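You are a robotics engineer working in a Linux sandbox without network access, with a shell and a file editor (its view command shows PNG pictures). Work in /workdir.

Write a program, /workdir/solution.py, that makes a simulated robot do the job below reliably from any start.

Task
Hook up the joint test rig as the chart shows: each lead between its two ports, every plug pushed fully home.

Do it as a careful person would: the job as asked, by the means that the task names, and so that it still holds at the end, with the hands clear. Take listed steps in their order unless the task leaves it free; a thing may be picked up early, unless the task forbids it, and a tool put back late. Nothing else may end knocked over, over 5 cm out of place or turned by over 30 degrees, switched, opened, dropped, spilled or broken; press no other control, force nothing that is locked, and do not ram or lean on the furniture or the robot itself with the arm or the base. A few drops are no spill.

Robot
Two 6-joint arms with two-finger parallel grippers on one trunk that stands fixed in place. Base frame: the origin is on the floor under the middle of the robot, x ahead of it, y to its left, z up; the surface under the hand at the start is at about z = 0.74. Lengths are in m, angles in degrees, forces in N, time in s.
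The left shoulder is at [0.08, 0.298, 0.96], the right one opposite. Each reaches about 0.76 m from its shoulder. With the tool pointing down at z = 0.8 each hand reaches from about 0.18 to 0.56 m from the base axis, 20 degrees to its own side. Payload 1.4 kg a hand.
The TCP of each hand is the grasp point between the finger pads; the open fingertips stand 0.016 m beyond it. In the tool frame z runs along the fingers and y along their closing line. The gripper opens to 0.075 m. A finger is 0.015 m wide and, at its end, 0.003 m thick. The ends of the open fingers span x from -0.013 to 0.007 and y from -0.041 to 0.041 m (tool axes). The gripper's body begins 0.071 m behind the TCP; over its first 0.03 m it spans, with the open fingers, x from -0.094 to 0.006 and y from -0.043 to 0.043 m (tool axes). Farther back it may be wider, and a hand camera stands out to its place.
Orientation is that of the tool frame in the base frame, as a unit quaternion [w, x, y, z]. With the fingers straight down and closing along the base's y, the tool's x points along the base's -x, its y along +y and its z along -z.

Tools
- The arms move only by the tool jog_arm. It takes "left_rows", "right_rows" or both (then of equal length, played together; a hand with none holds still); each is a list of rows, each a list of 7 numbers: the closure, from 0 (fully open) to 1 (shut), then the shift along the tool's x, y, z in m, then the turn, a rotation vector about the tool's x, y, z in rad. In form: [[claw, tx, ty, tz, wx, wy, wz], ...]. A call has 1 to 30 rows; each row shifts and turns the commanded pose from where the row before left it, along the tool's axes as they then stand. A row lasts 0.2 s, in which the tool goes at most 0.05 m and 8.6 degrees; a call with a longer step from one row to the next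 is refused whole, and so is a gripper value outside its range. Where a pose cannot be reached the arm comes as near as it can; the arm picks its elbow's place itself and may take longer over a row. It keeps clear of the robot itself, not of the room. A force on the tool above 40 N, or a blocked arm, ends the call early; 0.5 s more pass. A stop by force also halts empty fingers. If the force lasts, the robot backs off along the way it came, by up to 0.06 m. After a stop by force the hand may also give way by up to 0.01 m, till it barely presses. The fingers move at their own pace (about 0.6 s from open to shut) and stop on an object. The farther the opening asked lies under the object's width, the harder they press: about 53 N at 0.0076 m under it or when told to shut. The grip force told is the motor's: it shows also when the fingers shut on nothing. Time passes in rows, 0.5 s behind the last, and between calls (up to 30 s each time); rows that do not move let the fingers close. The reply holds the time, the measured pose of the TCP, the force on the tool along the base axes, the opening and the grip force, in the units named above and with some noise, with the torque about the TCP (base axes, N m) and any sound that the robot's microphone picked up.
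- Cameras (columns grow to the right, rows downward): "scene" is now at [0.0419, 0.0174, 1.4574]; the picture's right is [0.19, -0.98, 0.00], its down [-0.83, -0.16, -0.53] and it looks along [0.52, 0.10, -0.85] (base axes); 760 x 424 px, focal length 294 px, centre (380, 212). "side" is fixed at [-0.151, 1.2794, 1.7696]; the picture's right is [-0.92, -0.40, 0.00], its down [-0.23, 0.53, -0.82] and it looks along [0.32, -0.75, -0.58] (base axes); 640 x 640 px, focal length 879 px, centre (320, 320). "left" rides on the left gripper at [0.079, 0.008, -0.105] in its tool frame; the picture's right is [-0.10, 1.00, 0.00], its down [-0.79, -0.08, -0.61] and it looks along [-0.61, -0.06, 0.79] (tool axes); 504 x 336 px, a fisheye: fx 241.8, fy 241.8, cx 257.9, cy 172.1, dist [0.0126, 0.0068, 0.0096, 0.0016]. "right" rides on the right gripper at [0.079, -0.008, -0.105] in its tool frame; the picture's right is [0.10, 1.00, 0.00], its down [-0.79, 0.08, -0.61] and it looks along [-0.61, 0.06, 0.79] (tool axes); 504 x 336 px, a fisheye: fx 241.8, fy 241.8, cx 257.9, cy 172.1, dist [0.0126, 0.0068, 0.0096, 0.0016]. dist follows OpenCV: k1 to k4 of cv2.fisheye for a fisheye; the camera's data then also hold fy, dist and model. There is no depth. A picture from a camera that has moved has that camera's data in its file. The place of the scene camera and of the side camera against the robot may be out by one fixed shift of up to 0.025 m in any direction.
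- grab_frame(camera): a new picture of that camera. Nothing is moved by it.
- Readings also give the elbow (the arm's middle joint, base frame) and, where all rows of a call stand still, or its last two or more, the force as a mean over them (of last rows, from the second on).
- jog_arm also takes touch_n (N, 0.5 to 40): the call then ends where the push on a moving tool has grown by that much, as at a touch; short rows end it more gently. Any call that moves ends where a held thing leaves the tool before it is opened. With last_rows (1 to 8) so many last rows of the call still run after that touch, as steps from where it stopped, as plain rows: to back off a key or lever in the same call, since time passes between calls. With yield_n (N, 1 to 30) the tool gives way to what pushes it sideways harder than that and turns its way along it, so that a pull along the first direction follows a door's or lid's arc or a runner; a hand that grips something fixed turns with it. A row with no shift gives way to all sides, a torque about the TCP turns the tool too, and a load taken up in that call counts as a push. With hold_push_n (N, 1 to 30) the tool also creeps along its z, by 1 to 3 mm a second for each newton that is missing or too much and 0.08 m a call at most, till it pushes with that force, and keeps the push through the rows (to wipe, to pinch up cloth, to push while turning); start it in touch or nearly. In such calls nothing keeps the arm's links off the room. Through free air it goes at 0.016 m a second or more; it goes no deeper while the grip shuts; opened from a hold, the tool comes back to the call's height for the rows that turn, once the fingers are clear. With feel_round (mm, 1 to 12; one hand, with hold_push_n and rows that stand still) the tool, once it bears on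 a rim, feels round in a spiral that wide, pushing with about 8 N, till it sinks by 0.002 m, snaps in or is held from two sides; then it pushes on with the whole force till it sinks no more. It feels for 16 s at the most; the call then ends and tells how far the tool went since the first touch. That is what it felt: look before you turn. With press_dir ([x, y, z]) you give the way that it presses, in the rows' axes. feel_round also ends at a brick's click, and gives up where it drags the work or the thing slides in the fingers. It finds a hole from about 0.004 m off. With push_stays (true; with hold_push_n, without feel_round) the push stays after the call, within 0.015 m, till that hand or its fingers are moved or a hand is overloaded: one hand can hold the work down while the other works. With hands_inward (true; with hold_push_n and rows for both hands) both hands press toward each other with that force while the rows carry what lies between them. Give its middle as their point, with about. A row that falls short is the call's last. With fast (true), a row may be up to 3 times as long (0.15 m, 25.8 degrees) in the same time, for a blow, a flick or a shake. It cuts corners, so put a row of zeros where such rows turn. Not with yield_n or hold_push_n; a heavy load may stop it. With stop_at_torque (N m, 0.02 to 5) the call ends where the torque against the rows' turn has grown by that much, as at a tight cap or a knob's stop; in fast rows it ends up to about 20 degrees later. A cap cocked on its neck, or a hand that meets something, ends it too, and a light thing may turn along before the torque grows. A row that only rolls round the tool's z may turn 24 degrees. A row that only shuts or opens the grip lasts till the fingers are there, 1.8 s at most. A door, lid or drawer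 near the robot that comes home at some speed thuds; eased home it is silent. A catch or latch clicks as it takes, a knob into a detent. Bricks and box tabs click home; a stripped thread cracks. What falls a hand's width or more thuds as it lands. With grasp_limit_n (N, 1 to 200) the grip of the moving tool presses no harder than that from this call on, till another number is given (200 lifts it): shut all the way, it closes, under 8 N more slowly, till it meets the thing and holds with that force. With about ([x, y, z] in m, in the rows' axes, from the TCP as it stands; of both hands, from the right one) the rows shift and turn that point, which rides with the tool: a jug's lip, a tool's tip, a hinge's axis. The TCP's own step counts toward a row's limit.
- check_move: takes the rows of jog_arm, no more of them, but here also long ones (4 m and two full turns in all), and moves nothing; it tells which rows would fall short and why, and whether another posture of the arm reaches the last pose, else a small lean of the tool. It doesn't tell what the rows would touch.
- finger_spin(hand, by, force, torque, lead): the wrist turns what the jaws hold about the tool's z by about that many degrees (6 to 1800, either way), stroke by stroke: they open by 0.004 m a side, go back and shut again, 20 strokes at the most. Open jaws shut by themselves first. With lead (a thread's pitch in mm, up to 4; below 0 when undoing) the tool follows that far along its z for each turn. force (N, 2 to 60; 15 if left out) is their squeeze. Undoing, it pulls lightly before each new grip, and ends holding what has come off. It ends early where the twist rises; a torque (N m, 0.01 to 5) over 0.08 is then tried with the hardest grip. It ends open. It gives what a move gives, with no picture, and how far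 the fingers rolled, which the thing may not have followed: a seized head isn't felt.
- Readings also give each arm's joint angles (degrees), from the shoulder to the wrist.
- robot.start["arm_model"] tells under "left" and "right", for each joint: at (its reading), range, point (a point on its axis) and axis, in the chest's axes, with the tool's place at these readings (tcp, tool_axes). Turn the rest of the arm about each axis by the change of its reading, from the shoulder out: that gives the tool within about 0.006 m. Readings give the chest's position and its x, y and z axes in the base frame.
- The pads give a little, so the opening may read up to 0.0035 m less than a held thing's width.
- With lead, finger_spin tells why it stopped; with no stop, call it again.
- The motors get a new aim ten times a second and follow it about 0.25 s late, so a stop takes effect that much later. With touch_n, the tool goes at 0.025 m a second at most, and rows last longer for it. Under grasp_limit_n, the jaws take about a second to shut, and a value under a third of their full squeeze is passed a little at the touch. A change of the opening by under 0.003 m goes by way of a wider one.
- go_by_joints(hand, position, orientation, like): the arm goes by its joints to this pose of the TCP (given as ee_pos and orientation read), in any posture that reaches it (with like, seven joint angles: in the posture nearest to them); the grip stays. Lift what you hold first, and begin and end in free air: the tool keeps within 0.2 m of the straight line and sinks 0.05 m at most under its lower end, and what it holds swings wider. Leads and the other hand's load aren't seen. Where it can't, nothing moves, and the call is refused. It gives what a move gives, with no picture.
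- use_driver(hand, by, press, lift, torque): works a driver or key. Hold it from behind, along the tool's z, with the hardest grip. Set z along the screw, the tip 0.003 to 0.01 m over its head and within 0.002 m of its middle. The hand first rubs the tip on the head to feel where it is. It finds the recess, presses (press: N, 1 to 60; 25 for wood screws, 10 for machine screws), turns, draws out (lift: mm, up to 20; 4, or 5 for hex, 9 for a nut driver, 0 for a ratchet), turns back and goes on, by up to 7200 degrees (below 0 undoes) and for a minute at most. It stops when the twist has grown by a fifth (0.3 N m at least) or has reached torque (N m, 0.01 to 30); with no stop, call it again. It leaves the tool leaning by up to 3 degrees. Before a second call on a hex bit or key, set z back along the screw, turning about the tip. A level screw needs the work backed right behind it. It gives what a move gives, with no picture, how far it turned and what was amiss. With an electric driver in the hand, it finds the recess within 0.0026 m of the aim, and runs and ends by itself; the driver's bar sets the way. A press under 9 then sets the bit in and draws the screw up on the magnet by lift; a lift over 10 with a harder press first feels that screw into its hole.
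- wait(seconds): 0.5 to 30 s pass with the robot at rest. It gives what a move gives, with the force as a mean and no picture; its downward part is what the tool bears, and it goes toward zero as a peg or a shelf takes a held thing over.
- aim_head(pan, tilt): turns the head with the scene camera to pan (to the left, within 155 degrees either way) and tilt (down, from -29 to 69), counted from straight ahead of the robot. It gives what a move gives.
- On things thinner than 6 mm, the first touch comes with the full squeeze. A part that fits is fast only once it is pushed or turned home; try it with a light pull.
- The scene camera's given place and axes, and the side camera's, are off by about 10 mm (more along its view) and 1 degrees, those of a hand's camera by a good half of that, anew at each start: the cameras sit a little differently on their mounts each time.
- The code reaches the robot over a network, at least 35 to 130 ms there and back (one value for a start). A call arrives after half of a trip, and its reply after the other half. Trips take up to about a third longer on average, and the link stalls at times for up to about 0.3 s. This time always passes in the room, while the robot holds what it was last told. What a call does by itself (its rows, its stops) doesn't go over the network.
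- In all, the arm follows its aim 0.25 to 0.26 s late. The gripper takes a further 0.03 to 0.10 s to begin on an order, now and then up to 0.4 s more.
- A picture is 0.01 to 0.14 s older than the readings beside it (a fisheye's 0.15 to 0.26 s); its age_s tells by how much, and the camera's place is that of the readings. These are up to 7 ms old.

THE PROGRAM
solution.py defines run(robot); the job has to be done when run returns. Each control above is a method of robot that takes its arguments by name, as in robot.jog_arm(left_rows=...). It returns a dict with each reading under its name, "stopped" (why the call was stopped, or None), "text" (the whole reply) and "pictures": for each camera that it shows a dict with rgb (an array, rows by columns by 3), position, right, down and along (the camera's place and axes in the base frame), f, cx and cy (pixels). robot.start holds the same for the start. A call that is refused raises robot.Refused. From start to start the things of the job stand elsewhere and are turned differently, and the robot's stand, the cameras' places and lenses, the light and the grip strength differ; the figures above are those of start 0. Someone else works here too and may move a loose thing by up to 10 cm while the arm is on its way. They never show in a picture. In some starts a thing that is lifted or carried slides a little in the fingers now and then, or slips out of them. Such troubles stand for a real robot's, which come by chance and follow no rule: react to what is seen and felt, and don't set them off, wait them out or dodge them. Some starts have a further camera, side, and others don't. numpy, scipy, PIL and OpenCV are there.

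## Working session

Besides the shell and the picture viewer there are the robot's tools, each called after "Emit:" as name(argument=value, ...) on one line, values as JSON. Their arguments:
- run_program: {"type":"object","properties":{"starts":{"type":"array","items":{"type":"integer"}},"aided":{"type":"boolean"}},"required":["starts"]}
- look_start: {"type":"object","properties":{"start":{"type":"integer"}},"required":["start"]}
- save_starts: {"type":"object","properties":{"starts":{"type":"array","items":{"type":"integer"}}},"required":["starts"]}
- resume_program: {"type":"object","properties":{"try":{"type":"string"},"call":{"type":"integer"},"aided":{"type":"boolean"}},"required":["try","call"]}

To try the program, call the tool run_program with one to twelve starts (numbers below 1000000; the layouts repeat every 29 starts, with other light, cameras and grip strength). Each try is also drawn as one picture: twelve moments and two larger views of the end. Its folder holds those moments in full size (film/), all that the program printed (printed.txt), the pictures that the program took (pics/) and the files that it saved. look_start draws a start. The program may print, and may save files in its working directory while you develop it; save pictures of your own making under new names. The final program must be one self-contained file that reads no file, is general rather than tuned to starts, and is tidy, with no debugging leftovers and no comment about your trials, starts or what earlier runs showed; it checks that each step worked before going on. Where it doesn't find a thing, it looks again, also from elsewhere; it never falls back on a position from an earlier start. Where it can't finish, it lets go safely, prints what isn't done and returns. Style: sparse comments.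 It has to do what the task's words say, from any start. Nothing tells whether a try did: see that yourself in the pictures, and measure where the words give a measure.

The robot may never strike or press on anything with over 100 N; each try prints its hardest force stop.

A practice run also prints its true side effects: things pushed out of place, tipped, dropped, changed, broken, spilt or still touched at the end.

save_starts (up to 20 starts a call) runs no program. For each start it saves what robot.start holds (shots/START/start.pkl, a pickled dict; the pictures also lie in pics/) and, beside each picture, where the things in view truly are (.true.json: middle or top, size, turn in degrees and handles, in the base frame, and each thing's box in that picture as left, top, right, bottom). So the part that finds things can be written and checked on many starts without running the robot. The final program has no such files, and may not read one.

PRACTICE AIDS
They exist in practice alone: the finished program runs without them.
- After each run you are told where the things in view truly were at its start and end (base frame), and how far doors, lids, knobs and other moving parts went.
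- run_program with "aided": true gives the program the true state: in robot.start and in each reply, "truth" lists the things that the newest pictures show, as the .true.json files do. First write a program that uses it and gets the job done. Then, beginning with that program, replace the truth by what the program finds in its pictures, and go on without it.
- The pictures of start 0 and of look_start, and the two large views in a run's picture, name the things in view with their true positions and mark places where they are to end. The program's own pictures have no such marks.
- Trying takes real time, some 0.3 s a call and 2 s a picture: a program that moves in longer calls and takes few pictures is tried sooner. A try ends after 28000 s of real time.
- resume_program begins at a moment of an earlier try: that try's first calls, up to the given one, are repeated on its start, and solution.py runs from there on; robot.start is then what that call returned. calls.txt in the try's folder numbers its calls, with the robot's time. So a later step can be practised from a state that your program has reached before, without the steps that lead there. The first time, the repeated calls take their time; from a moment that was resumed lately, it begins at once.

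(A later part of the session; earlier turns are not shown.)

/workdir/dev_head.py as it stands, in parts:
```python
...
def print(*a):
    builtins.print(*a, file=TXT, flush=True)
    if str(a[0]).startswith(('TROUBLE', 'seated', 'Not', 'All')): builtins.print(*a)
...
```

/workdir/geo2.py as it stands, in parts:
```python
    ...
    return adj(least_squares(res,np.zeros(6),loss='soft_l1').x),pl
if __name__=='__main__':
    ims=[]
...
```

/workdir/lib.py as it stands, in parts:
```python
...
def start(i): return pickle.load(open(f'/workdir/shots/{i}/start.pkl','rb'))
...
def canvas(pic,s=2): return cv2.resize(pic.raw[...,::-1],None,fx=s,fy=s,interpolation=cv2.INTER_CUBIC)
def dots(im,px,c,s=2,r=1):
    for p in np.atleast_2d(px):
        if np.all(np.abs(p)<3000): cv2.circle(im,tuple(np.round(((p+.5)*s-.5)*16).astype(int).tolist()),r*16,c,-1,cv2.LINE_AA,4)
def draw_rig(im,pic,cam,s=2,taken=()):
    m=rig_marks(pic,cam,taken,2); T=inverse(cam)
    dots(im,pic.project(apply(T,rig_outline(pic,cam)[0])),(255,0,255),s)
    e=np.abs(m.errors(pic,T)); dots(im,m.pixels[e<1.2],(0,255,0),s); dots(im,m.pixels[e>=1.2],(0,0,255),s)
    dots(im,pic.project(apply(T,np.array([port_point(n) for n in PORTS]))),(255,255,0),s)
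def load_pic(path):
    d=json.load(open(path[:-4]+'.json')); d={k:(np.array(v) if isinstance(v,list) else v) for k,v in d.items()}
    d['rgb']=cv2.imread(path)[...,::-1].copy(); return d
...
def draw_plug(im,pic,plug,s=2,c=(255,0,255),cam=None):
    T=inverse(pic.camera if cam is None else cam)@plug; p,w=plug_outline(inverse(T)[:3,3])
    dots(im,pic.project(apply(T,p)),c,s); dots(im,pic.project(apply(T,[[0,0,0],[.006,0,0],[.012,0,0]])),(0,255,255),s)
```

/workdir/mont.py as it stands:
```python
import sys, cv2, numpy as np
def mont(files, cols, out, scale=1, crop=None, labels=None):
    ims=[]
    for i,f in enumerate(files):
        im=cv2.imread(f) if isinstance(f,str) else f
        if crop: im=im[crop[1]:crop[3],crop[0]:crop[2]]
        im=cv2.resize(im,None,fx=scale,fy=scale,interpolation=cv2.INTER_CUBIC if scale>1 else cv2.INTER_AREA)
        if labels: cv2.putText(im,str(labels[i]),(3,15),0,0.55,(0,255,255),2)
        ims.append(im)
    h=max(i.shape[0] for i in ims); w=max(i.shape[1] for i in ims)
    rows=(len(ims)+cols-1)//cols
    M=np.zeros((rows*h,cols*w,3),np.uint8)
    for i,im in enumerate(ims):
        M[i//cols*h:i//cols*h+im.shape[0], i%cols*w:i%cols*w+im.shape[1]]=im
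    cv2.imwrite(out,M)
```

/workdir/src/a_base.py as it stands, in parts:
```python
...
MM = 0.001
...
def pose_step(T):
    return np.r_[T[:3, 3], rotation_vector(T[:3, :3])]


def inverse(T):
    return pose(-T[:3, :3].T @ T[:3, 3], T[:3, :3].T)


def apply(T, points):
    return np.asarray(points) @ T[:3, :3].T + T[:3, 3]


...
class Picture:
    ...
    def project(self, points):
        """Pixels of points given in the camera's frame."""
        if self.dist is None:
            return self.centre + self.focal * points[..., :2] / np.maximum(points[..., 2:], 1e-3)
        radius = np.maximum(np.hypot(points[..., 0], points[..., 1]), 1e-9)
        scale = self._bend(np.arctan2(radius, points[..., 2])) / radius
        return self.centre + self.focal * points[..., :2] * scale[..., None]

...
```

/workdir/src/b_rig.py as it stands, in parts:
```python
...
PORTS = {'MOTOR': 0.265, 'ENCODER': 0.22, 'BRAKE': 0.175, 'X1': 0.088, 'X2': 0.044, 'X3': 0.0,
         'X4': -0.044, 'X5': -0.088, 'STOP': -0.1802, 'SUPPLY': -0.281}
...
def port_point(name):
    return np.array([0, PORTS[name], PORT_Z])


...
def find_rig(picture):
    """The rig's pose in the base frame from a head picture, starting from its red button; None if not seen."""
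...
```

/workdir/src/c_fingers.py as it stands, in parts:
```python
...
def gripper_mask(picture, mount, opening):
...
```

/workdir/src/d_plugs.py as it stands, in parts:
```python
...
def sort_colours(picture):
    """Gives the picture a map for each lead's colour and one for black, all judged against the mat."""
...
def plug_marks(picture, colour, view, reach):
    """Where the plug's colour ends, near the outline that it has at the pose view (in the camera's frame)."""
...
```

Emit:
run_program(starts=[0,5], aided=true)

```text
start 0: the program ran to its end; ended at 546 s after 237 calls; force stops 0; side effects: none; picture: runs/012_start0/film.png
truly, at the start (base frame, m): orange lead middle [0.264, 0.119, 0.743]; orange plug middle [0.383, 0.179, 0.748], turned -81.0 degrees; orange plug middle [0.396, 0.1, 0.748], turned -81.0 degrees; green lead middle [0.306, -0.05, 0.745]; green plug middle [0.425, 0.021, 0.748], turned -74.0 degrees; green plug middle [0.431, -0.057, 0.749], turned -75.0 degrees; grey lead middle [0.263, 0.332, 0.743]; grey plug middle [0.378, 0.398, 0.748], turned -78.0 degrees; grey plug middle [0.395, 0.32, 0.748], turned -78.0 degrees; yellow lead middle [0.363, -0.112, 0.744]; yellow plug middle [0.492, -0.144, 0.748], turned -122.0 degrees; yellow plug middle [0.451, -0.212, 0.748], turned -121.0 degrees; blue lead middle [0.37, 0.21, 0.746]; blue plug middle [0.499, 0.181, 0.748], turned -122.0 degrees; blue plug middle [0.457, 0.113, 0.748], turned -122.0 degrees; manifold middle [0.308, -0.348, 0.746], turned -80.0 degrees
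truly, at the end (base frame, m): orange lead middle [0.381, 0.29, 0.751]; orange plug middle [0.534, 0.374, 0.775], turned -91.0 degrees; orange plug middle [0.402, 0.104, 0.748], turned -161.0 degrees; green lead middle [0.287, -0.013, 0.744]; green plug middle [0.413, 0.022, 0.748], turned -85.0 degrees; green plug middle [0.407, 0.002, 0.748], turned -69.0 degrees; grey lead middle [0.35, 0.346, 0.751]; grey plug middle [0.502, 0.279, 0.75], turned -118.0 degrees; grey plug middle [0.395, 0.321, 0.748], turned -66.0 degrees; yellow lead middle [0.403, -0.015, 0.753]; yellow plug middle [0.521, 0.064, 0.748], turned -77.0 degrees; yellow plug middle [0.533, -0.071, 0.775], turned -90.0 degrees; blue lead middle [0.434, 0.3, 0.748]; blue plug middle [0.487, 0.181, 0.748], turned -172.0 degrees; blue plug middle [0.415, 0.172, 0.749], turned -175.0 degrees; coupling middle [0.308, -0.468, 0.749], turned -70.0 degrees
TROUBLE the plug does not enter
TROUBLE the plug does not enter
TROUBLE the plug does not enter
TROUBLE stopped in row 5 (left hand): the held thing left the tool; the commanded pose is now the measured one
seated 2 missing {'X2', 'X3', 'BRAKE', 'X4', 'SUPPLY', 'ENCODER', 'X1', 'X5'}

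start 5: the program ran to its end; ended at 275 s after 126 calls; force stops 0; side effects: none; picture: runs/012_start5/film.png
truly, at the start (base frame, m): orange lead middle [0.309, 0.165, 0.745]; orange plug middle [0.44, 0.166, 0.748], turned -107.0 degrees; orange plug middle [0.421, 0.094, 0.748], turned -106.0 degrees; green lead middle [0.271, -0.07, 0.744]; green plug middle [0.405, -0.106, 0.748], turned -121.0 degrees; green plug middle [0.352, -0.166, 0.748], turned -118.0 degrees; grey lead middle [0.256, 0.208, 0.744]; grey plug middle [0.34, 0.312, 0.748], turned -55.0 degrees; grey plug middle [0.372, 0.256, 0.749], turned -49.0 degrees; yellow lead middle [0.307, -0.245, 0.744]; yellow plug middle [0.436, -0.214, 0.748], turned -94.0 degrees; yellow plug middle [0.431, -0.293, 0.748], turned -94.0 degrees; blue lead middle [0.279, -0.031, 0.747]; blue plug middle [0.391, 0.04, 0.748], turned -75.0 degrees; blue plug middle [0.407, -0.027, 0.749], turned -70.0 degrees; manifold middle [0.258, -0.448, 0.746], turned -80.0 degrees
truly, at the end (base frame, m): orange lead middle [0.309, 0.165, 0.745]; orange plug middle [0.44, 0.166, 0.748], turned -107.0 degrees; orange plug middle [0.421, 0.094, 0.748], turned -106.0 degrees; green lead middle [0.331, 0.015, 0.77]; green plug middle [0.409, -0.097, 0.749], turned 45.0 degrees; green plug middle [0.462, 0.047, 0.75], turned 7.0 degrees; grey lead middle [0.256, 0.208, 0.744]; grey plug middle [0.34, 0.312, 0.748], turned -55.0 degrees; grey plug middle [0.372, 0.256, 0.749], turned -49.0 degrees; yellow lead middle [0.347, -0.173, 0.75]; yellow plug middle [0.437, -0.215, 0.748], turned -131.0 degrees; yellow plug middle [0.483, -0.171, 0.775], turned -90.0 degrees; blue lead middle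 [0.357, -0.085, 0.751]; blue plug middle [0.483, -0.079, 0.775], turned -90.0 degrees; blue plug middle [0.454, -0.022, 0.748], turned -47.0 degrees; manifold middle [0.258, -0.448, 0.746], turned -80.0 degrees
TROUBLE the plug is not where it was
TROUBLE the plug is not where it was
TROUBLE out of reach
TROUBLE the plug does not enter
seated 2 missing {'MOTOR', 'ENCODER', 'BRAKE', 'SUPPLY', 'X3', 'X4', 'X1', 'X2'}
```

```bash
cd /workdir; head -70 runs/012_start0/log.txt
```

```text
  0 c5 t5 survey s0.00 loose 
left orange MOTOR
  1 c7 t12 sight s0.80 score 0.92 share 0.92 tool [3.8 26.0 46.2 5.1 3.6 5.2]
  2 c9 t15 sight s0.80 score 0.85 share 0.91 tool [0.5 4.9 20.8 -1.4 2.1 -0.7]
  3 c11 t17 sight s0.76 score 0.85 share 0.87 tool [-1.0 2.0 0.8 -0.4 0.5 0.7]
  4 c13 t19 shut s0.77 share 0.51 held [-0.1 0.2 -0.6 -0.2 -0.6 0.4] plug [-148.5 74.8 8.7 0.3 -0.2 10.2]
  5 c15 t26 front s0.97 share 0.47 held [-0.7 0.0 -0.3 0.0 -0.7 0.5] plug [-46.9 257.6 39.0 -1.0 1.2 1.0]
  6 c18 t34 ready s0.97 share 0.40 held [-0.9 0.0 -0.3 0.1 -0.3 0.4] plug [-21.4 264.6 35.4 -0.0 0.5 0.1]
  7 c20 t41 touch s0.99 share 0.53 held [-0.6 0.0 -0.5 -0.0 -0.4 0.3] plug [-10.3 264.7 39.6 0.0 0.1 -0.1]
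  8 c23 t49 ready s0.98 share 0.45 held [-0.5 0.0 -0.5 -0.0 -0.0 0.5] plug [-20.1 264.7 37.1 -0.1 0.1 -0.1]
  9 c25 t55 touch s0.97 share 0.45 held [-0.8 -0.0 -0.3 0.1 -0.4 0.2] plug [-10.5 265.8 39.2 -0.0 0.1 0.0]
  10 c28 t63 ready s0.97 share 0.47 held [-0.5 -0.0 -0.5 -0.1 -0.2 0.4] plug [-21.5 263.5 37.6 -0.0 0.0 -0.3]
  11 c30 t69 touch s0.98 share 0.49 held [-0.7 0.0 -0.4 0.0 -0.4 0.2] plug [-10.1 266.4 37.1 0.0 0.3 0.3]
  12 c32 t73 in s0.97 share 0.51 held [-0.7 0.0 -0.4 0.0 -0.4 0.3] plug [-6.5 264.9 36.1 0.1 0.5 0.0]
  push 17 
  push 21 heard: snap
  13 c36 t84 pull s0.92 share 0.51 held [-0.9 -0.1 -0.1 -0.1 -0.8 0.0] plug [1.2 265.6 36.1 0.2 -0.6 0.0]
  14 c41 t90 survey s0.00 loose 
left yellow X4
  15 c43 t98 sight s0.85 score 0.88 share 0.92 tool [1.2 3.6 54.2 -2.6 2.9 -2.2]
  16 c45 t101 sight s0.90 score 0.83 share 0.89 tool [3.5 2.3 25.0 1.0 -0.5 1.0]
  17 c47 t103 sight s0.94 score 0.79 share 0.91 tool [1.4 1.3 6.3 0.6 -0.1 0.3]
  18 c49 t105 sight s0.94 score 0.81 share 0.91 tool [7.4 -0.8 9.3 0.4 -0.5 -0.2]
  19 c51 t107 sight s0.90 score 0.75 share 0.74 tool [-2.6 2.5 2.6 7.6 1.3 3.5]
  20 c53 t109 shut s0.95 share 0.53 held [1.6 -0.2 -1.4 -0.4 -0.7 -0.2] plug [-40.3 -258.3 9.0 0.3 -1.3 -31.3]
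  21 c55 t115 front s0.86 share 0.60 held [0.5 -0.3 -0.6 -0.1 -0.7 -0.2] plug [-45.0 -50.1 42.0 -0.8 -0.4 -0.3]
  22 c58 t124 ready s0.85 share 0.64 held [0.0 -0.3 -0.6 0.1 -0.2 -0.5] plug [-21.5 -43.4 35.6 -0.0 0.2 0.0]
  23 c60 t130 touch s0.86 share 0.59 held [0.1 -0.3 -0.4 -0.1 -2.0 -0.4] plug [-9.5 -45.7 42.8 -0.1 -0.1 -0.2]
  24 c63 t138 ready s0.87 share 0.60 held [-0.0 -0.2 -0.4 -0.2 -1.7 -0.3] plug [-19.2 -43.4 38.9 0.1 -0.0 0.0]
  25 c65 t144 touch s0.85 share 0.59 held [0.1 -0.3 -0.4 -0.1 -1.9 -0.4] plug [-9.5 -47.2 42.3 -0.3 -0.2 -0.3]
  26 c68 t152 ready s0.87 share 0.62 held [0.1 -0.3 -0.6 0.1 -0.4 -0.4] plug [-20.9 -42.5 35.7 0.2 0.2 0.0]
  27 c70 t158 touch s0.86 share 0.58 held [0.1 -0.3 -0.4 -0.0 -1.8 -0.5] plug [-9.5 -43.6 41.2 -0.1 -0.1 -0.1]
  28 c73 t166 ready s0.85 share 0.62 held [0.0 -0.3 -0.6 0.0 -0.5 -0.5] plug [-20.2 -43.8 36.2 0.1 0.1 0.0]
  29 c75 t172 touch s0.86 share 0.58 held [0.1 -0.2 -0.4 -0.1 -1.8 -0.4] plug [-9.5 -47.1 42.7 -0.5 -0.6 -0.2]
  30 c78 t180 ready s0.86 share 0.64 held [0.1 -0.3 -0.7 0.1 -0.3 -0.5] plug [-20.3 -43.3 35.8 0.1 -0.0 0.2]
  31 c80 t187 touch s0.86 share 0.62 held [0.1 -0.3 -0.4 -0.1 -1.8 -0.5] plug [-9.5 -45.6 42.7 -0.2 0.0 -0.2]
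TROUBLE the plug does not enter
  32 c84 t192 survey s0.00 loose 
right yellow STOP
  33 c86 t198 sight s0.00 score 0.76 share 0.90 tool [-12.6 5.5 57.1 -1.8 -1.7 3.3]
  34 c88 t201 sight s0.70 score 0.80 share 0.84 tool [-10.9 -0.2 24.9 3.2 2.9 0.8]
  35 c90 t204 sight s0.50 score 0.67 share 0.71 tool [1.8 -2.1 -1.1 -1.1 -0.5 -1.7]
  36 c92 t206 shut s0.54 share 0.52 held [-2.5 0.1 1.2 -0.1 0.6 -0.5] plug [-95.0 -325.3 11.7 -0.7 0.2 -60.1]
  37 c94 t212 front s0.84 share 0.40 held [-3.2 0.1 2.1 -0.2 -1.1 -0.2] plug [-40.2 -185.0 37.6 -0.5 -1.6 2.7]
  38 c97 t220 ready s0.80 share 0.38 held [-3.2 -0.0 2.0 -0.3 -1.3 -0.1] plug [-20.3 -179.2 33.8 -0.0 0.2 0.1]
  39 c99 t227 touch s0.81 share 0.15 held [-2.3 0.0 1.9 -0.2 0.3 -0.2] plug [-11.4 -177.4 38.6 0.2 0.4 0.5]
  40 c102 t235 ready s0.81 share 0.19 held [-4.1 0.1 0.6 -0.2 -1.4 -0.1] plug [-19.4 -181.5 37.6 0.0 0.0 -0.3]
  41 c104 t241 touch s0.79 share 0.15 held [-2.3 0.0 2.1 -0.2 0.3 -0.3] plug [-11.4 -177.5 38.7 0.2 0.1 0.6]
  42 c107 t250 ready s0.80 share 0.34 held [-3.3 0.1 2.2 -0.3 -1.5 -0.1] plug [-20.3 -181.1 34.1 -0.2 0.2 -0.0]
  43 c109 t256 touch s0.80 share 0.15 held [-2.4 0.1 1.8 -0.2 0.4 -0.3] plug [-11.5 -177.8 40.0 0.0 0.2 0.5]
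  44 c112 t264 ready s0.82 share 0.19 held [-3.4 0.0 1.7 -0.2 -1.5 -0.1] plug [-19.9 -181.0 36.9 -0.1 -0.0 -0.1]
  45 c114 t270 touch s0.80 share 0.17 held [-2.2 0.0 2.4 -0.2 0.2 -0.2] plug [-11.5 -177.5 38.1 0.3 0.6 0.4]
  46 c117 t278 ready s0.81 share 0.25 held [-3.2 0.0 1.8 -0.3 -0.8 -0.2] plug [-20.5 -179.9 35.2 0.2 -0.0 -0.2]
  47 c119 t284 touch s0.81 share 0.15 held [-2.5 0.1 1.8 -0.2 0.4 -0.1] plug [-11.5 -177.5 40.3 0.1 0.3 0.4]
TROUBLE the plug does not enter
  48 c123 t290 survey s0.00 loose 
right yellow STOP
  49 c125 t297 sight s0.81 score 0.66 share 0.63 tool [-1.5 -7.8 57.6 1.8 2.3 -1.7]
  50 c127 t300 sight s0.81 score 0.64 share 0.59 tool [2.3 -3.9 23.3 1.2 0.6 0.1]
  51 c129 t302 sight s0.83 score 0.53 share 0.23 tool [-23.3 -22.1 3.3 -1.4 -0.0 -87.8]
  52 c131 t307 sight s0.00 score 0.93 share 0.89 tool [-11.1 5.5 2.4 5.0 -0.4 54.2]
  53 c133 t311 sight s0.82 score 0.66 share 0.72 tool [-4.5 3.0 -2.0 1.8 0.9 19.0]
  54 c135 t313 shut s0.86 share 0.51 held [3.8 -0.1 2.2 0.0 -1.6 -0.2] plug [-19.1 -154.2 10.6 0.3 -1.4 28.8]
  55 c137 t318 front s0.84 share 0.49 held [3.7 0.3 2.8 0.0 -3.0 0.5] plug [-47.6 -176.1 38.0 0.1 0.6 1.0]
  56 c140 t326 ready s0.84 share 0.31 held [3.3 0.2 2.6 0.2 -3.3 0.6] plug [-18.7 -182.0 36.4 -0.1 0.2 -0.4]
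  57 c142 t333 touch s0.83 share 0.26 held [4.3 0.2 2.6 0.2 -2.1 0.5] plug [-12.0 -176.1 38.4 0.0 0.5 0.5]
  58 c145 t340 ready s0.85 share 0.32 held [3.5 0.3 2.0 -0.1 -2.0 0.6] plug [-18.4 -180.5 36.2 -0.0 0.0 -0.3]
  59 c147 t347 touch s0.82 share 0.26 held [4.3 0.2 2.9 0.3 -2.1 0.5] plug [-11.5 -178.7 38.3 -0.1 0.4 0.2]
  60 c150 t355 ready s0.84 share 0.34 held [3.4 0.3 2.1 0.0 -2.0 0.5] plug [-19.3 -180.2 36.5 0.0 0.0 -0.3]
  61 c152 t361 touch s0.82 share 0.28 held [4.4 0.3 2.9 0.3 -2.2 0.6] plug [-11.8 -177.8 38.0 -0.0 0.4 0.4]
```

```bash
cd /workdir; cat > show.py <<'E'
from lib import *
def logof(run): return pickle.load(open(glob.glob(f'/workdir/runs/{run.split("_")[0]}_start{run.split("_")[1]}/log.pkl')[0],'rb'))
def load(e):
    d=dict(e['data']); d['rgb']=cv2.imdecode(d['rgb'],1); pic=Picture(d); pic.camera=e['camera']; pic.support=e['support']
    if 'mount' in e: 
        whole=pic.free; pic.free=whole&1-cv2.dilate(gripper_mask(pic,e['mount'],e['opening']),np.ones((5,5),np.uint8)); sort_colours(pic); pic.rigfree=pic.free; pic.free=whole&1-gripper_mask(pic,e['mount'],e['opening']+2*MM)
    else: sort_colours(pic)
    return pic
def tile(e,k,s,marks=True):
    pic=load(e)
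    if e['side']=='scene':
        s=s or 1.75; im=canvas(pic,s)
        if marks:
          for c,p in e.get('loose',[]): dots(im,pic.project(apply(inverse(pic.camera),apply(p,[[.008,0,0],[.016,0,0]]))),(255,0,255),s,2)
        u=(pic.project(apply(inverse(pic.camera),[-.13,.02,0]))*s).astype(int); im=im[max(0,u[1]-int(80*s)):u[1]+int(88*s),max(0,u[0]-int(165*s)):u[0]+int(165*s)].copy()
    else:
        s=s or 3; im=canvas(pic,s)
        if e['view'] is not None and marks:
            draw_plug(im,pic,pic.camera@e['view'],s); m,_=plug_marks(pic,e['colour'],e['view'],1.5); dots(im,m.pixels,(0,255,0),s)
        dots(im,pic.project(apply(inverse(pic.camera),np.array([port_point(n) for n in PORTS]))),(255,255,0),s,2)
        if s>1.6:
            u=(pic.project(apply(inverse(e['mount']),[0,0,.012]))*s).astype(int); im=im[max(0,u[1]-180):u[1]+140,u[0]-160:u[0]+160].copy()
        im=im[::-1,::-1].copy()
    cv2.putText(im,f"{k} {e['tag']}",(2,15),0,.55,(255,255,0)); return im
if __name__=='__main__':
    ims=[]; s=float(sys.argv[-1]) if sys.argv[-1][0].isdigit() and '_' not in sys.argv[-1] else None; args=sys.argv[1:-1] if s else sys.argv[1:]
    for run,sel in zip(args[::2],args[1::2]):
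        L=logof(run); idx=[k for k,e in enumerate(L) if e['tag']==sel] if sel.isalpha() else eval(sel)
        ims+=[tile(L[k],k,s) for k in idx]
    mont(ims,max(1,1750//ims[0].shape[1]),'v/a.png')
E
python show.py 012_0 survey 012_5 survey; ls -l --time-style=full-iso runs/012_start*/{calls.txt,log.txt} ; head -5 runs/012_start0/calls.txt | cut -c1-200
```

```text
-rw-r--r-- 1 agent agent 4916 1970-01-01 00:00:00.000000000 +0000 runs/012_start0/calls.txt
-rw-r--r-- 1 agent agent 9694 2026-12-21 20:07:45.909852266 +0000 runs/012_start0/log.txt
-rw-r--r-- 1 agent agent 2552 1970-01-01 00:00:00.000000000 +0000 runs/012_start5/calls.txt
-rw-r--r-- 1 agent agent 4620 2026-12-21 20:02:43.873839365 +0000 runs/012_start5/log.txt
1 1.7 s go_by_joints
2 3.4 s go_by_joints
3 4.6 s aim_head
4 4.7 s grab_frame
5 6.2 s grab_frame
```

View /workdir/v/a.png

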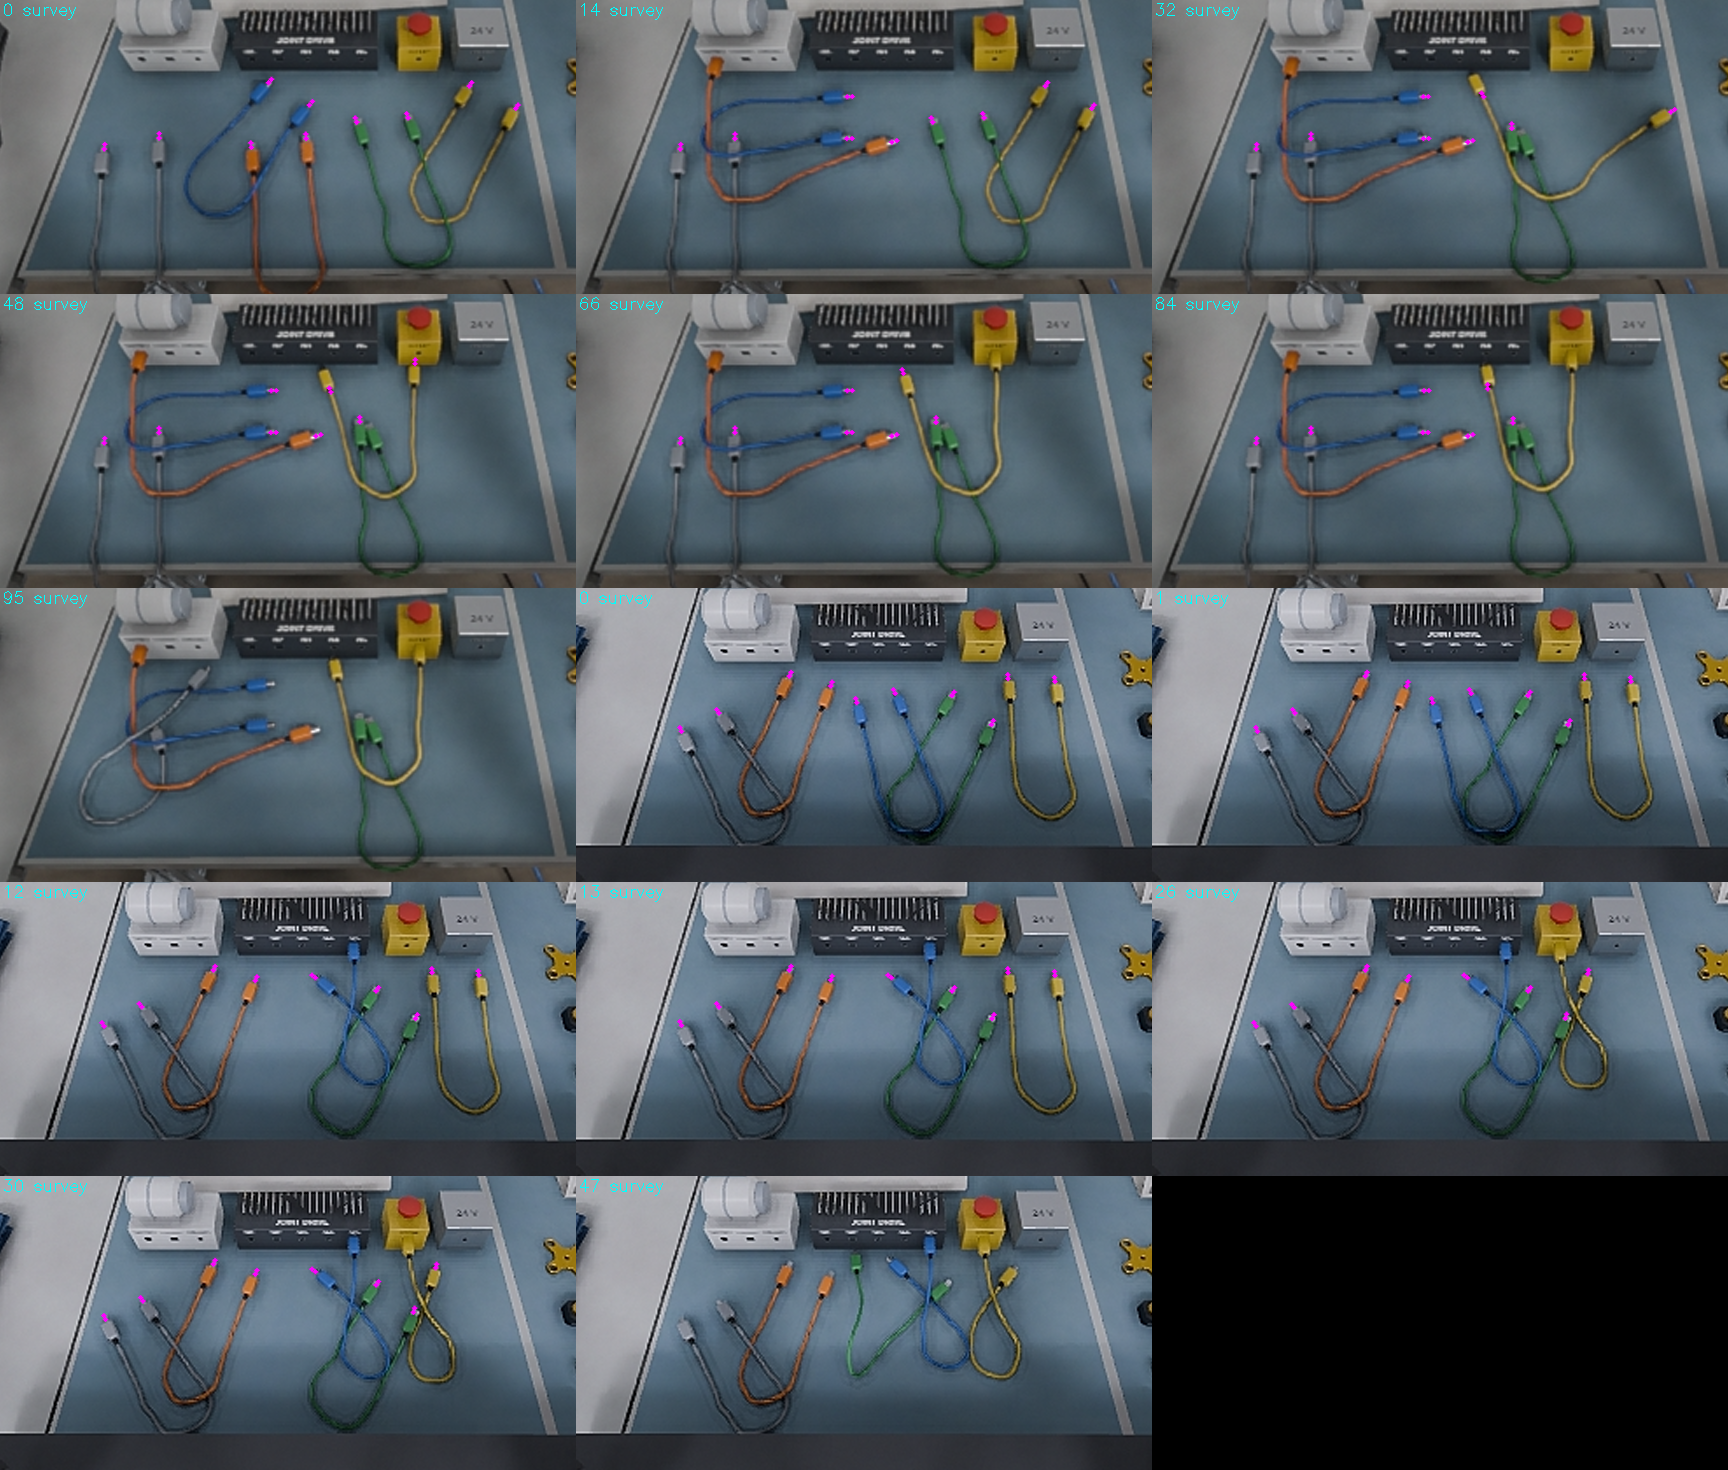

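```bash
cd /workdir; tail -14 runs/012_start0/log.txt; grep -v -E "ready|touch" runs/012_start5/log.txt; python show.py 012_0 "[5,20,23,35,36,39,51,53,88,89,90,91,92,93,94]" 012_5 "[27,28,29,34,35,36,37,38]"
```

```text
left grey BRAKE
  85 c212 t498 sight s0.92 score 0.93 share 0.77 tool [-3.7 5.2 62.9 -2.0 1.1 -0.3]
  86 c214 t501 sight s0.84 score 0.82 share 0.84 tool [-1.1 -0.3 22.3 0.7 -0.0 0.2]
  87 c216 t504 sight s0.84 score 0.82 share 0.80 tool [-2.7 -0.7 3.0 -2.2 0.6 -2.5]
  88 c218 t506 sight s0.88 score 0.82 share 0.79 tool [2.6 3.6 2.6 0.2 0.3 2.1]
  89 c220 t508 sight s0.87 score 0.80 share 0.81 tool [2.5 0.6 2.9 0.2 -0.6 0.1]
  90 c222 t511 shut s0.85 share 0.47 held [-3.6 0.1 -1.9 -0.1 0.9 0.3] plug [-151.6 292.6 9.8 -0.1 0.2 12.2]
  91 c224 t516 front s0.80 share 0.28 held [-1.9 -0.2 -2.5 0.6 0.9 -1.0] plug [-47.9 180.4 39.2 0.5 0.6 0.1]
  92 c227 t525 ready s0.82 share 0.06 held [-3.5 0.6 -2.2 -0.2 1.0 0.6] plug [-18.4 175.2 39.9 0.2 -0.0 -0.2]
  93 c229 t531 touch s0.85 share 0.11 held [-3.6 0.2 -3.0 -0.1 1.0 0.7] plug [-9.7 175.0 40.7 0.2 -0.1 0.0]
  94 c232 t539 ready s0.82 share 0.17 held [-4.0 -0.1 -4.3 0.4 1.8 -0.3] plug [-21.5 175.1 37.0 0.2 0.3 0.0]
TROUBLE stopped in row 5 (left hand): the held thing left the tool; the commanded pose is now the measured one
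  95 c237 t546 survey s0.00 loose 
seated 2 missing {'X2', 'X3', 'BRAKE', 'X4', 'SUPPLY', 'ENCODER', 'X1', 'X5'}
  0 c5 t5 survey s0.00 loose 
left orange X1
TROUBLE the plug is not where it was
  1 c10 t17 survey s0.00 loose 
right blue X5
  2 c12 t25 sight s0.91 score 0.87 share 0.92 tool [7.7 -11.1 53.6 -5.5 4.4 -0.9]
  3 c14 t27 sight s0.86 score 0.79 share 0.93 tool [1.0 -3.2 25.2 -0.1 2.0 0.2]
  4 c16 t30 sight s0.90 score 0.79 share 0.90 tool [3.3 -2.1 -0.2 -0.7 0.3 -0.5]
  5 c18 t32 sight s0.90 score 0.75 share 0.77 tool [-0.2 -1.4 -2.1 -1.0 0.7 -3.6]
  6 c20 t34 shut s0.89 share 0.60 held [0.5 0.0 1.8 0.0 -0.4 0.1] plug [-92.8 34.0 9.5 -0.1 -0.9 15.6]
  7 c22 t40 front s0.82 share 0.47 held [0.7 0.2 1.9 -0.3 -0.2 0.4] plug [-46.3 -82.7 39.3 0.3 0.0 0.2]
  10 c29 t59 in s0.82 share 0.62 held [0.5 0.1 2.3 -0.3 -2.3 0.3] plug [-6.6 -88.2 36.9 0.1 0.9 0.2]
  push 17 
  push 21 heard: snap
  11 c33 t69 pull s0.59 share 0.60 held [0.2 0.1 2.2 -0.4 -1.9 0.5] plug [-2.9 -85.9 37.6 0.8 0.0 0.0]
  12 c38 t76 survey s0.00 loose 
left grey X3
TROUBLE the plug is not where it was
  13 c43 t87 survey s0.00 loose 
right yellow STOP
  14 c45 t93 sight s0.73 score 0.83 share 0.93 tool [-0.1 -1.4 59.8 0.0 0.7 -1.3]
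  15 c47 t96 sight s0.82 score 0.79 share 0.93 tool [-0.9 -1.8 25.0 0.7 2.5 -0.2]
  16 c49 t98 sight s0.83 score 0.79 share 0.91 tool [0.5 -1.3 1.9 2.3 1.7 -0.1]
  17 c51 t100 sight s0.83 score 0.79 share 0.91 tool [0.6 -0.9 1.2 2.4 1.6 0.2]
  18 c53 t103 shut s0.87 share 0.62 held [-0.9 -0.1 -1.4 -0.6 -0.9 -0.2] plug [-48.9 -304.0 9.5 0.3 -1.6 -4.8]
  19 c55 t108 front s0.86 share 0.48 held [-2.0 -0.0 0.1 -0.4 -3.2 -0.3] plug [-47.0 -182.2 37.4 -0.3 0.6 0.5]
  24 c67 t141 in s0.79 share 0.15 held [-1.0 0.0 -1.1 -0.7 -0.9 -0.1] plug [-6.1 -180.6 36.2 0.3 0.2 0.1]
  push 17 
  push 21 heard: snap
  25 c71 t152 pull s0.81 share 0.17 held [-0.9 0.0 -0.9 -0.6 -1.0 -0.1] plug [1.5 -180.3 36.2 0.3 -0.8 -0.5]
  26 c76 t159 survey s0.00 loose 
right blue SUPPLY
  27 c78 t166 sight s0.94 score 0.78 share 0.90 tool [-7.0 -1.4 60.6 -1.7 -1.3 4.9]
  28 c80 t168 sight s0.92 score 0.67 share 0.81 tool [-1.9 0.3 23.6 -0.5 -4.4 -0.6]
  29 c82 t170 sight s0.89 score 0.46 share 0.69 tool [-26.5 -0.1 2.6 2.3 -0.9 -178.1]
TROUBLE out of reach
  30 c85 t175 survey s0.00 loose 
right green X2
  31 c87 t181 sight s0.82 score 0.85 share 0.88 tool [-8.6 3.8 59.8 -2.7 1.2 8.3]
  32 c89 t184 sight s0.90 score 0.81 share 0.87 tool [1.9 0.9 21.3 1.7 0.1 0.5]
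  33 c91 t186 sight s0.86 score 0.74 share 0.54 tool [-3.2 -3.9 -1.1 0.9 0.8 0.3]
  34 c93 t188 sight s0.85 score 0.70 share 0.60 tool [2.3 1.1 0.7 0.3 0.1 -2.9]
  35 c95 t191 shut s0.92 share 0.27 held [-2.7 0.0 -2.2 0.5 0.5 0.3] plug [-129.3 -177.2 9.6 0.8 -0.2 -29.0]
  36 c97 t197 front s0.80 share 0.27 held [-2.6 0.0 -1.8 0.7 0.4 0.1] plug [-46.5 45.4 38.8 0.2 -0.2 0.0]
TROUBLE the plug does not enter
  47 c126 t275 survey s0.00 loose 
seated 2 missing {'MOTOR', 'ENCODER', 'BRAKE', 'SUPPLY', 'X3', 'X4', 'X1', 'X2'}
```

View /workdir/v/a.png

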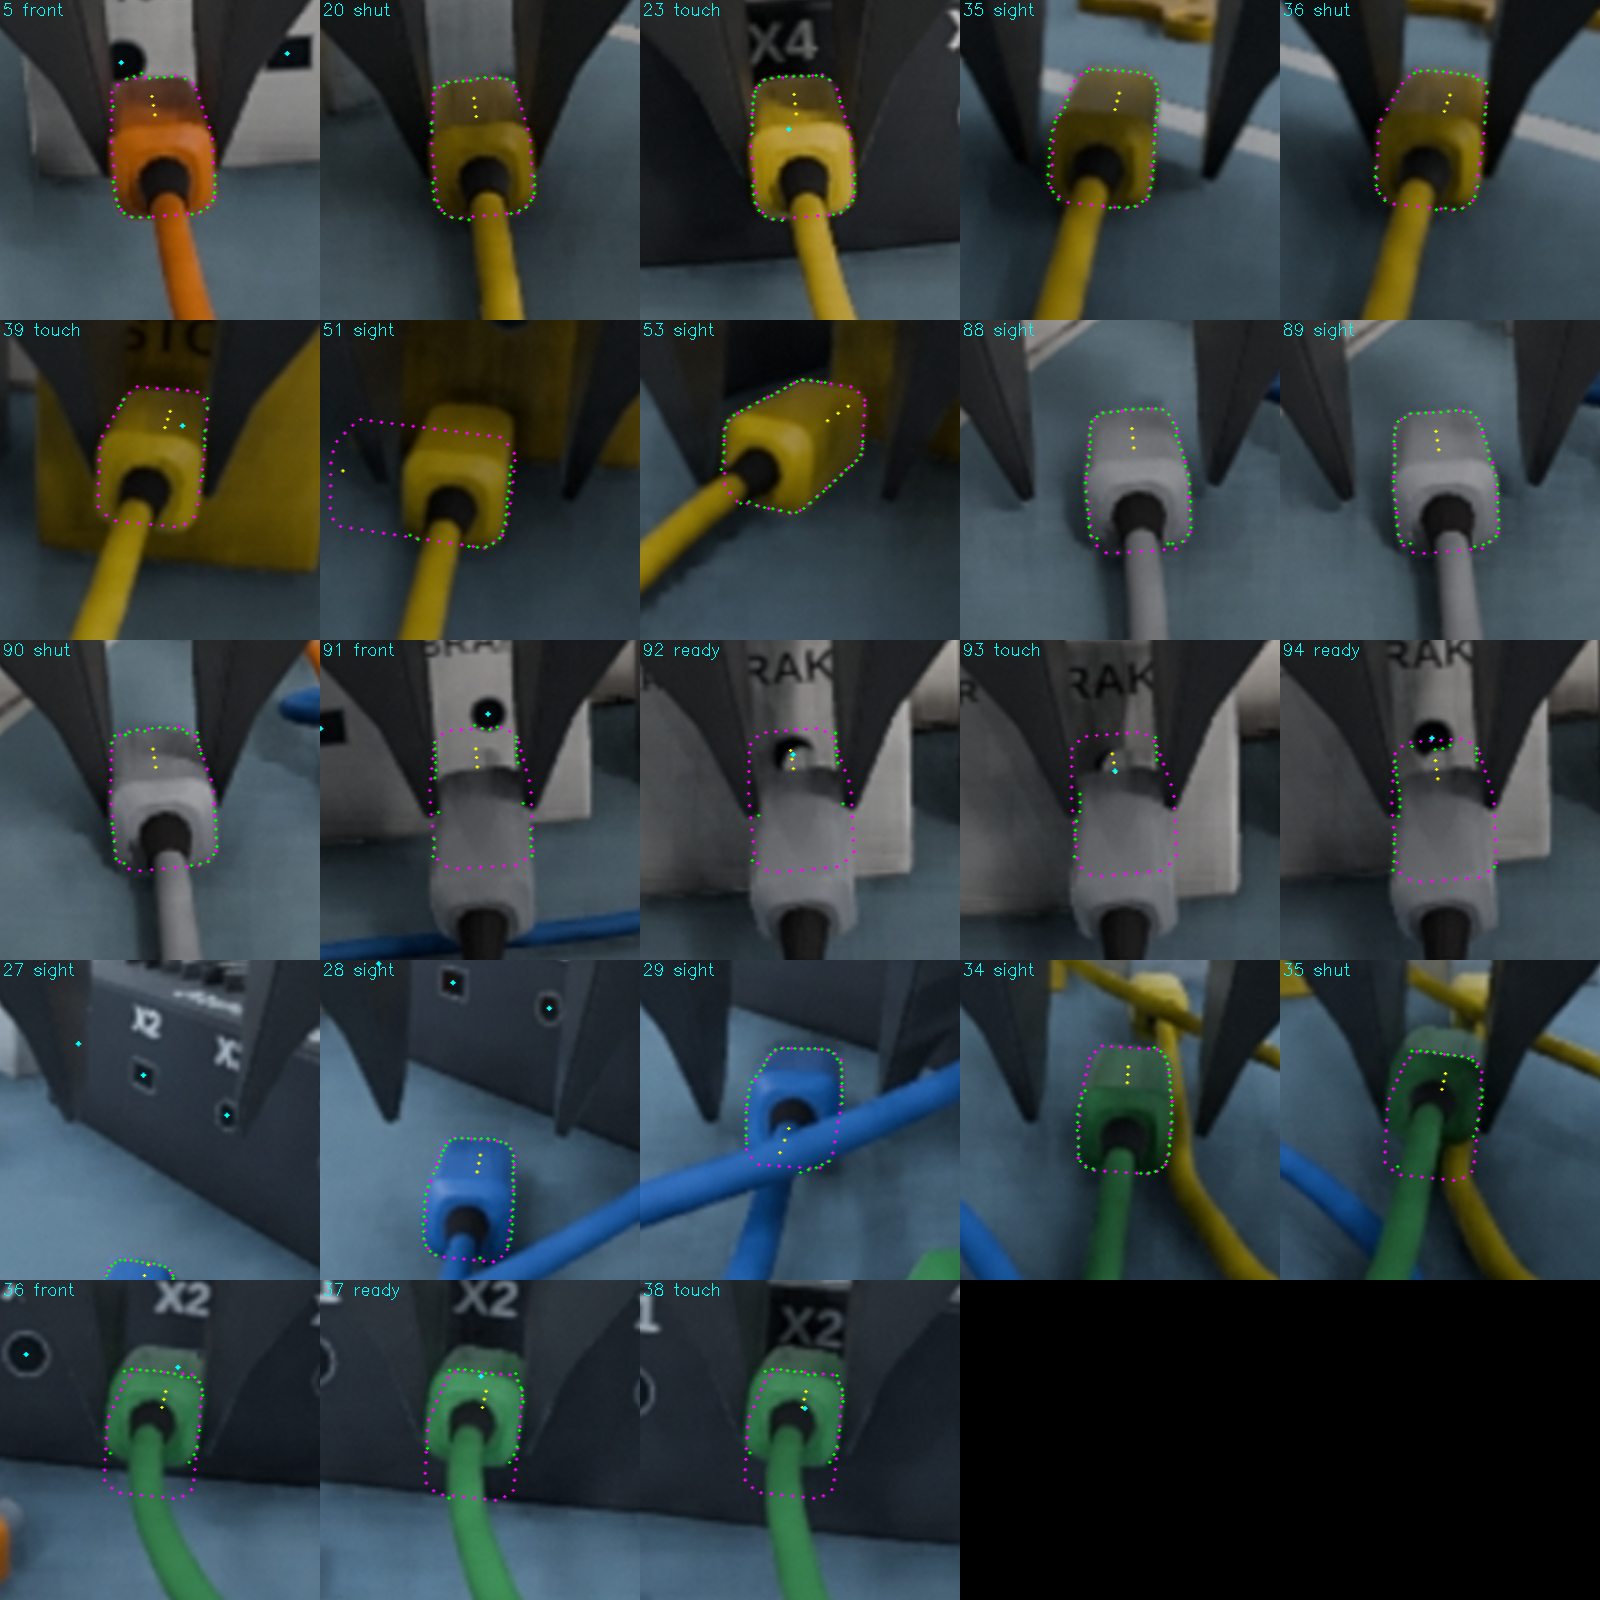

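```bash
cd /workdir; ls runs/012_start5/pics | head -12; cat > t14.py <<'E'
from lib import *
from show import *
L=logof('012_5'); s=start(5)
fs=sorted(glob.glob('runs/012_start5/pics/*left.png')); print(fs)
sc=Picture(load_pic(sorted(glob.glob('runs/012_start5/pics/*scene.png'))[1])); rig=find_rig(sc); print(pose_step(rig)*1e3, pose_step(sc.given@inverse(L[0]['camera']))*1e3)
ims=[]
for f in fs[1:3]:
    pic=Picture(load_pic(f)); cam=inverse(rig)@pic.given; im=canvas(pic,1.5); draw_rig(im,pic,cam,1.5); ims.append(im)
mont(ims,2,'v/a.png')
E
python t14.py
```

```text
000_left.json
000_left.png
000_right.json
000_right.png
000_scene.json
000_scene.png
000_side.json
000_side.png
004_scene.json
004_scene.png
005_scene.json
005_scene.png
['runs/012_start5/pics/000_left.png', 'runs/012_start5/pics/008_left.png', 'runs/012_start5/pics/050_left.png']
[499.68  16.37 740.     0.     0.     0.  ] [501.46  13.4  741.56  -3.27  -2.13   2.65]
```

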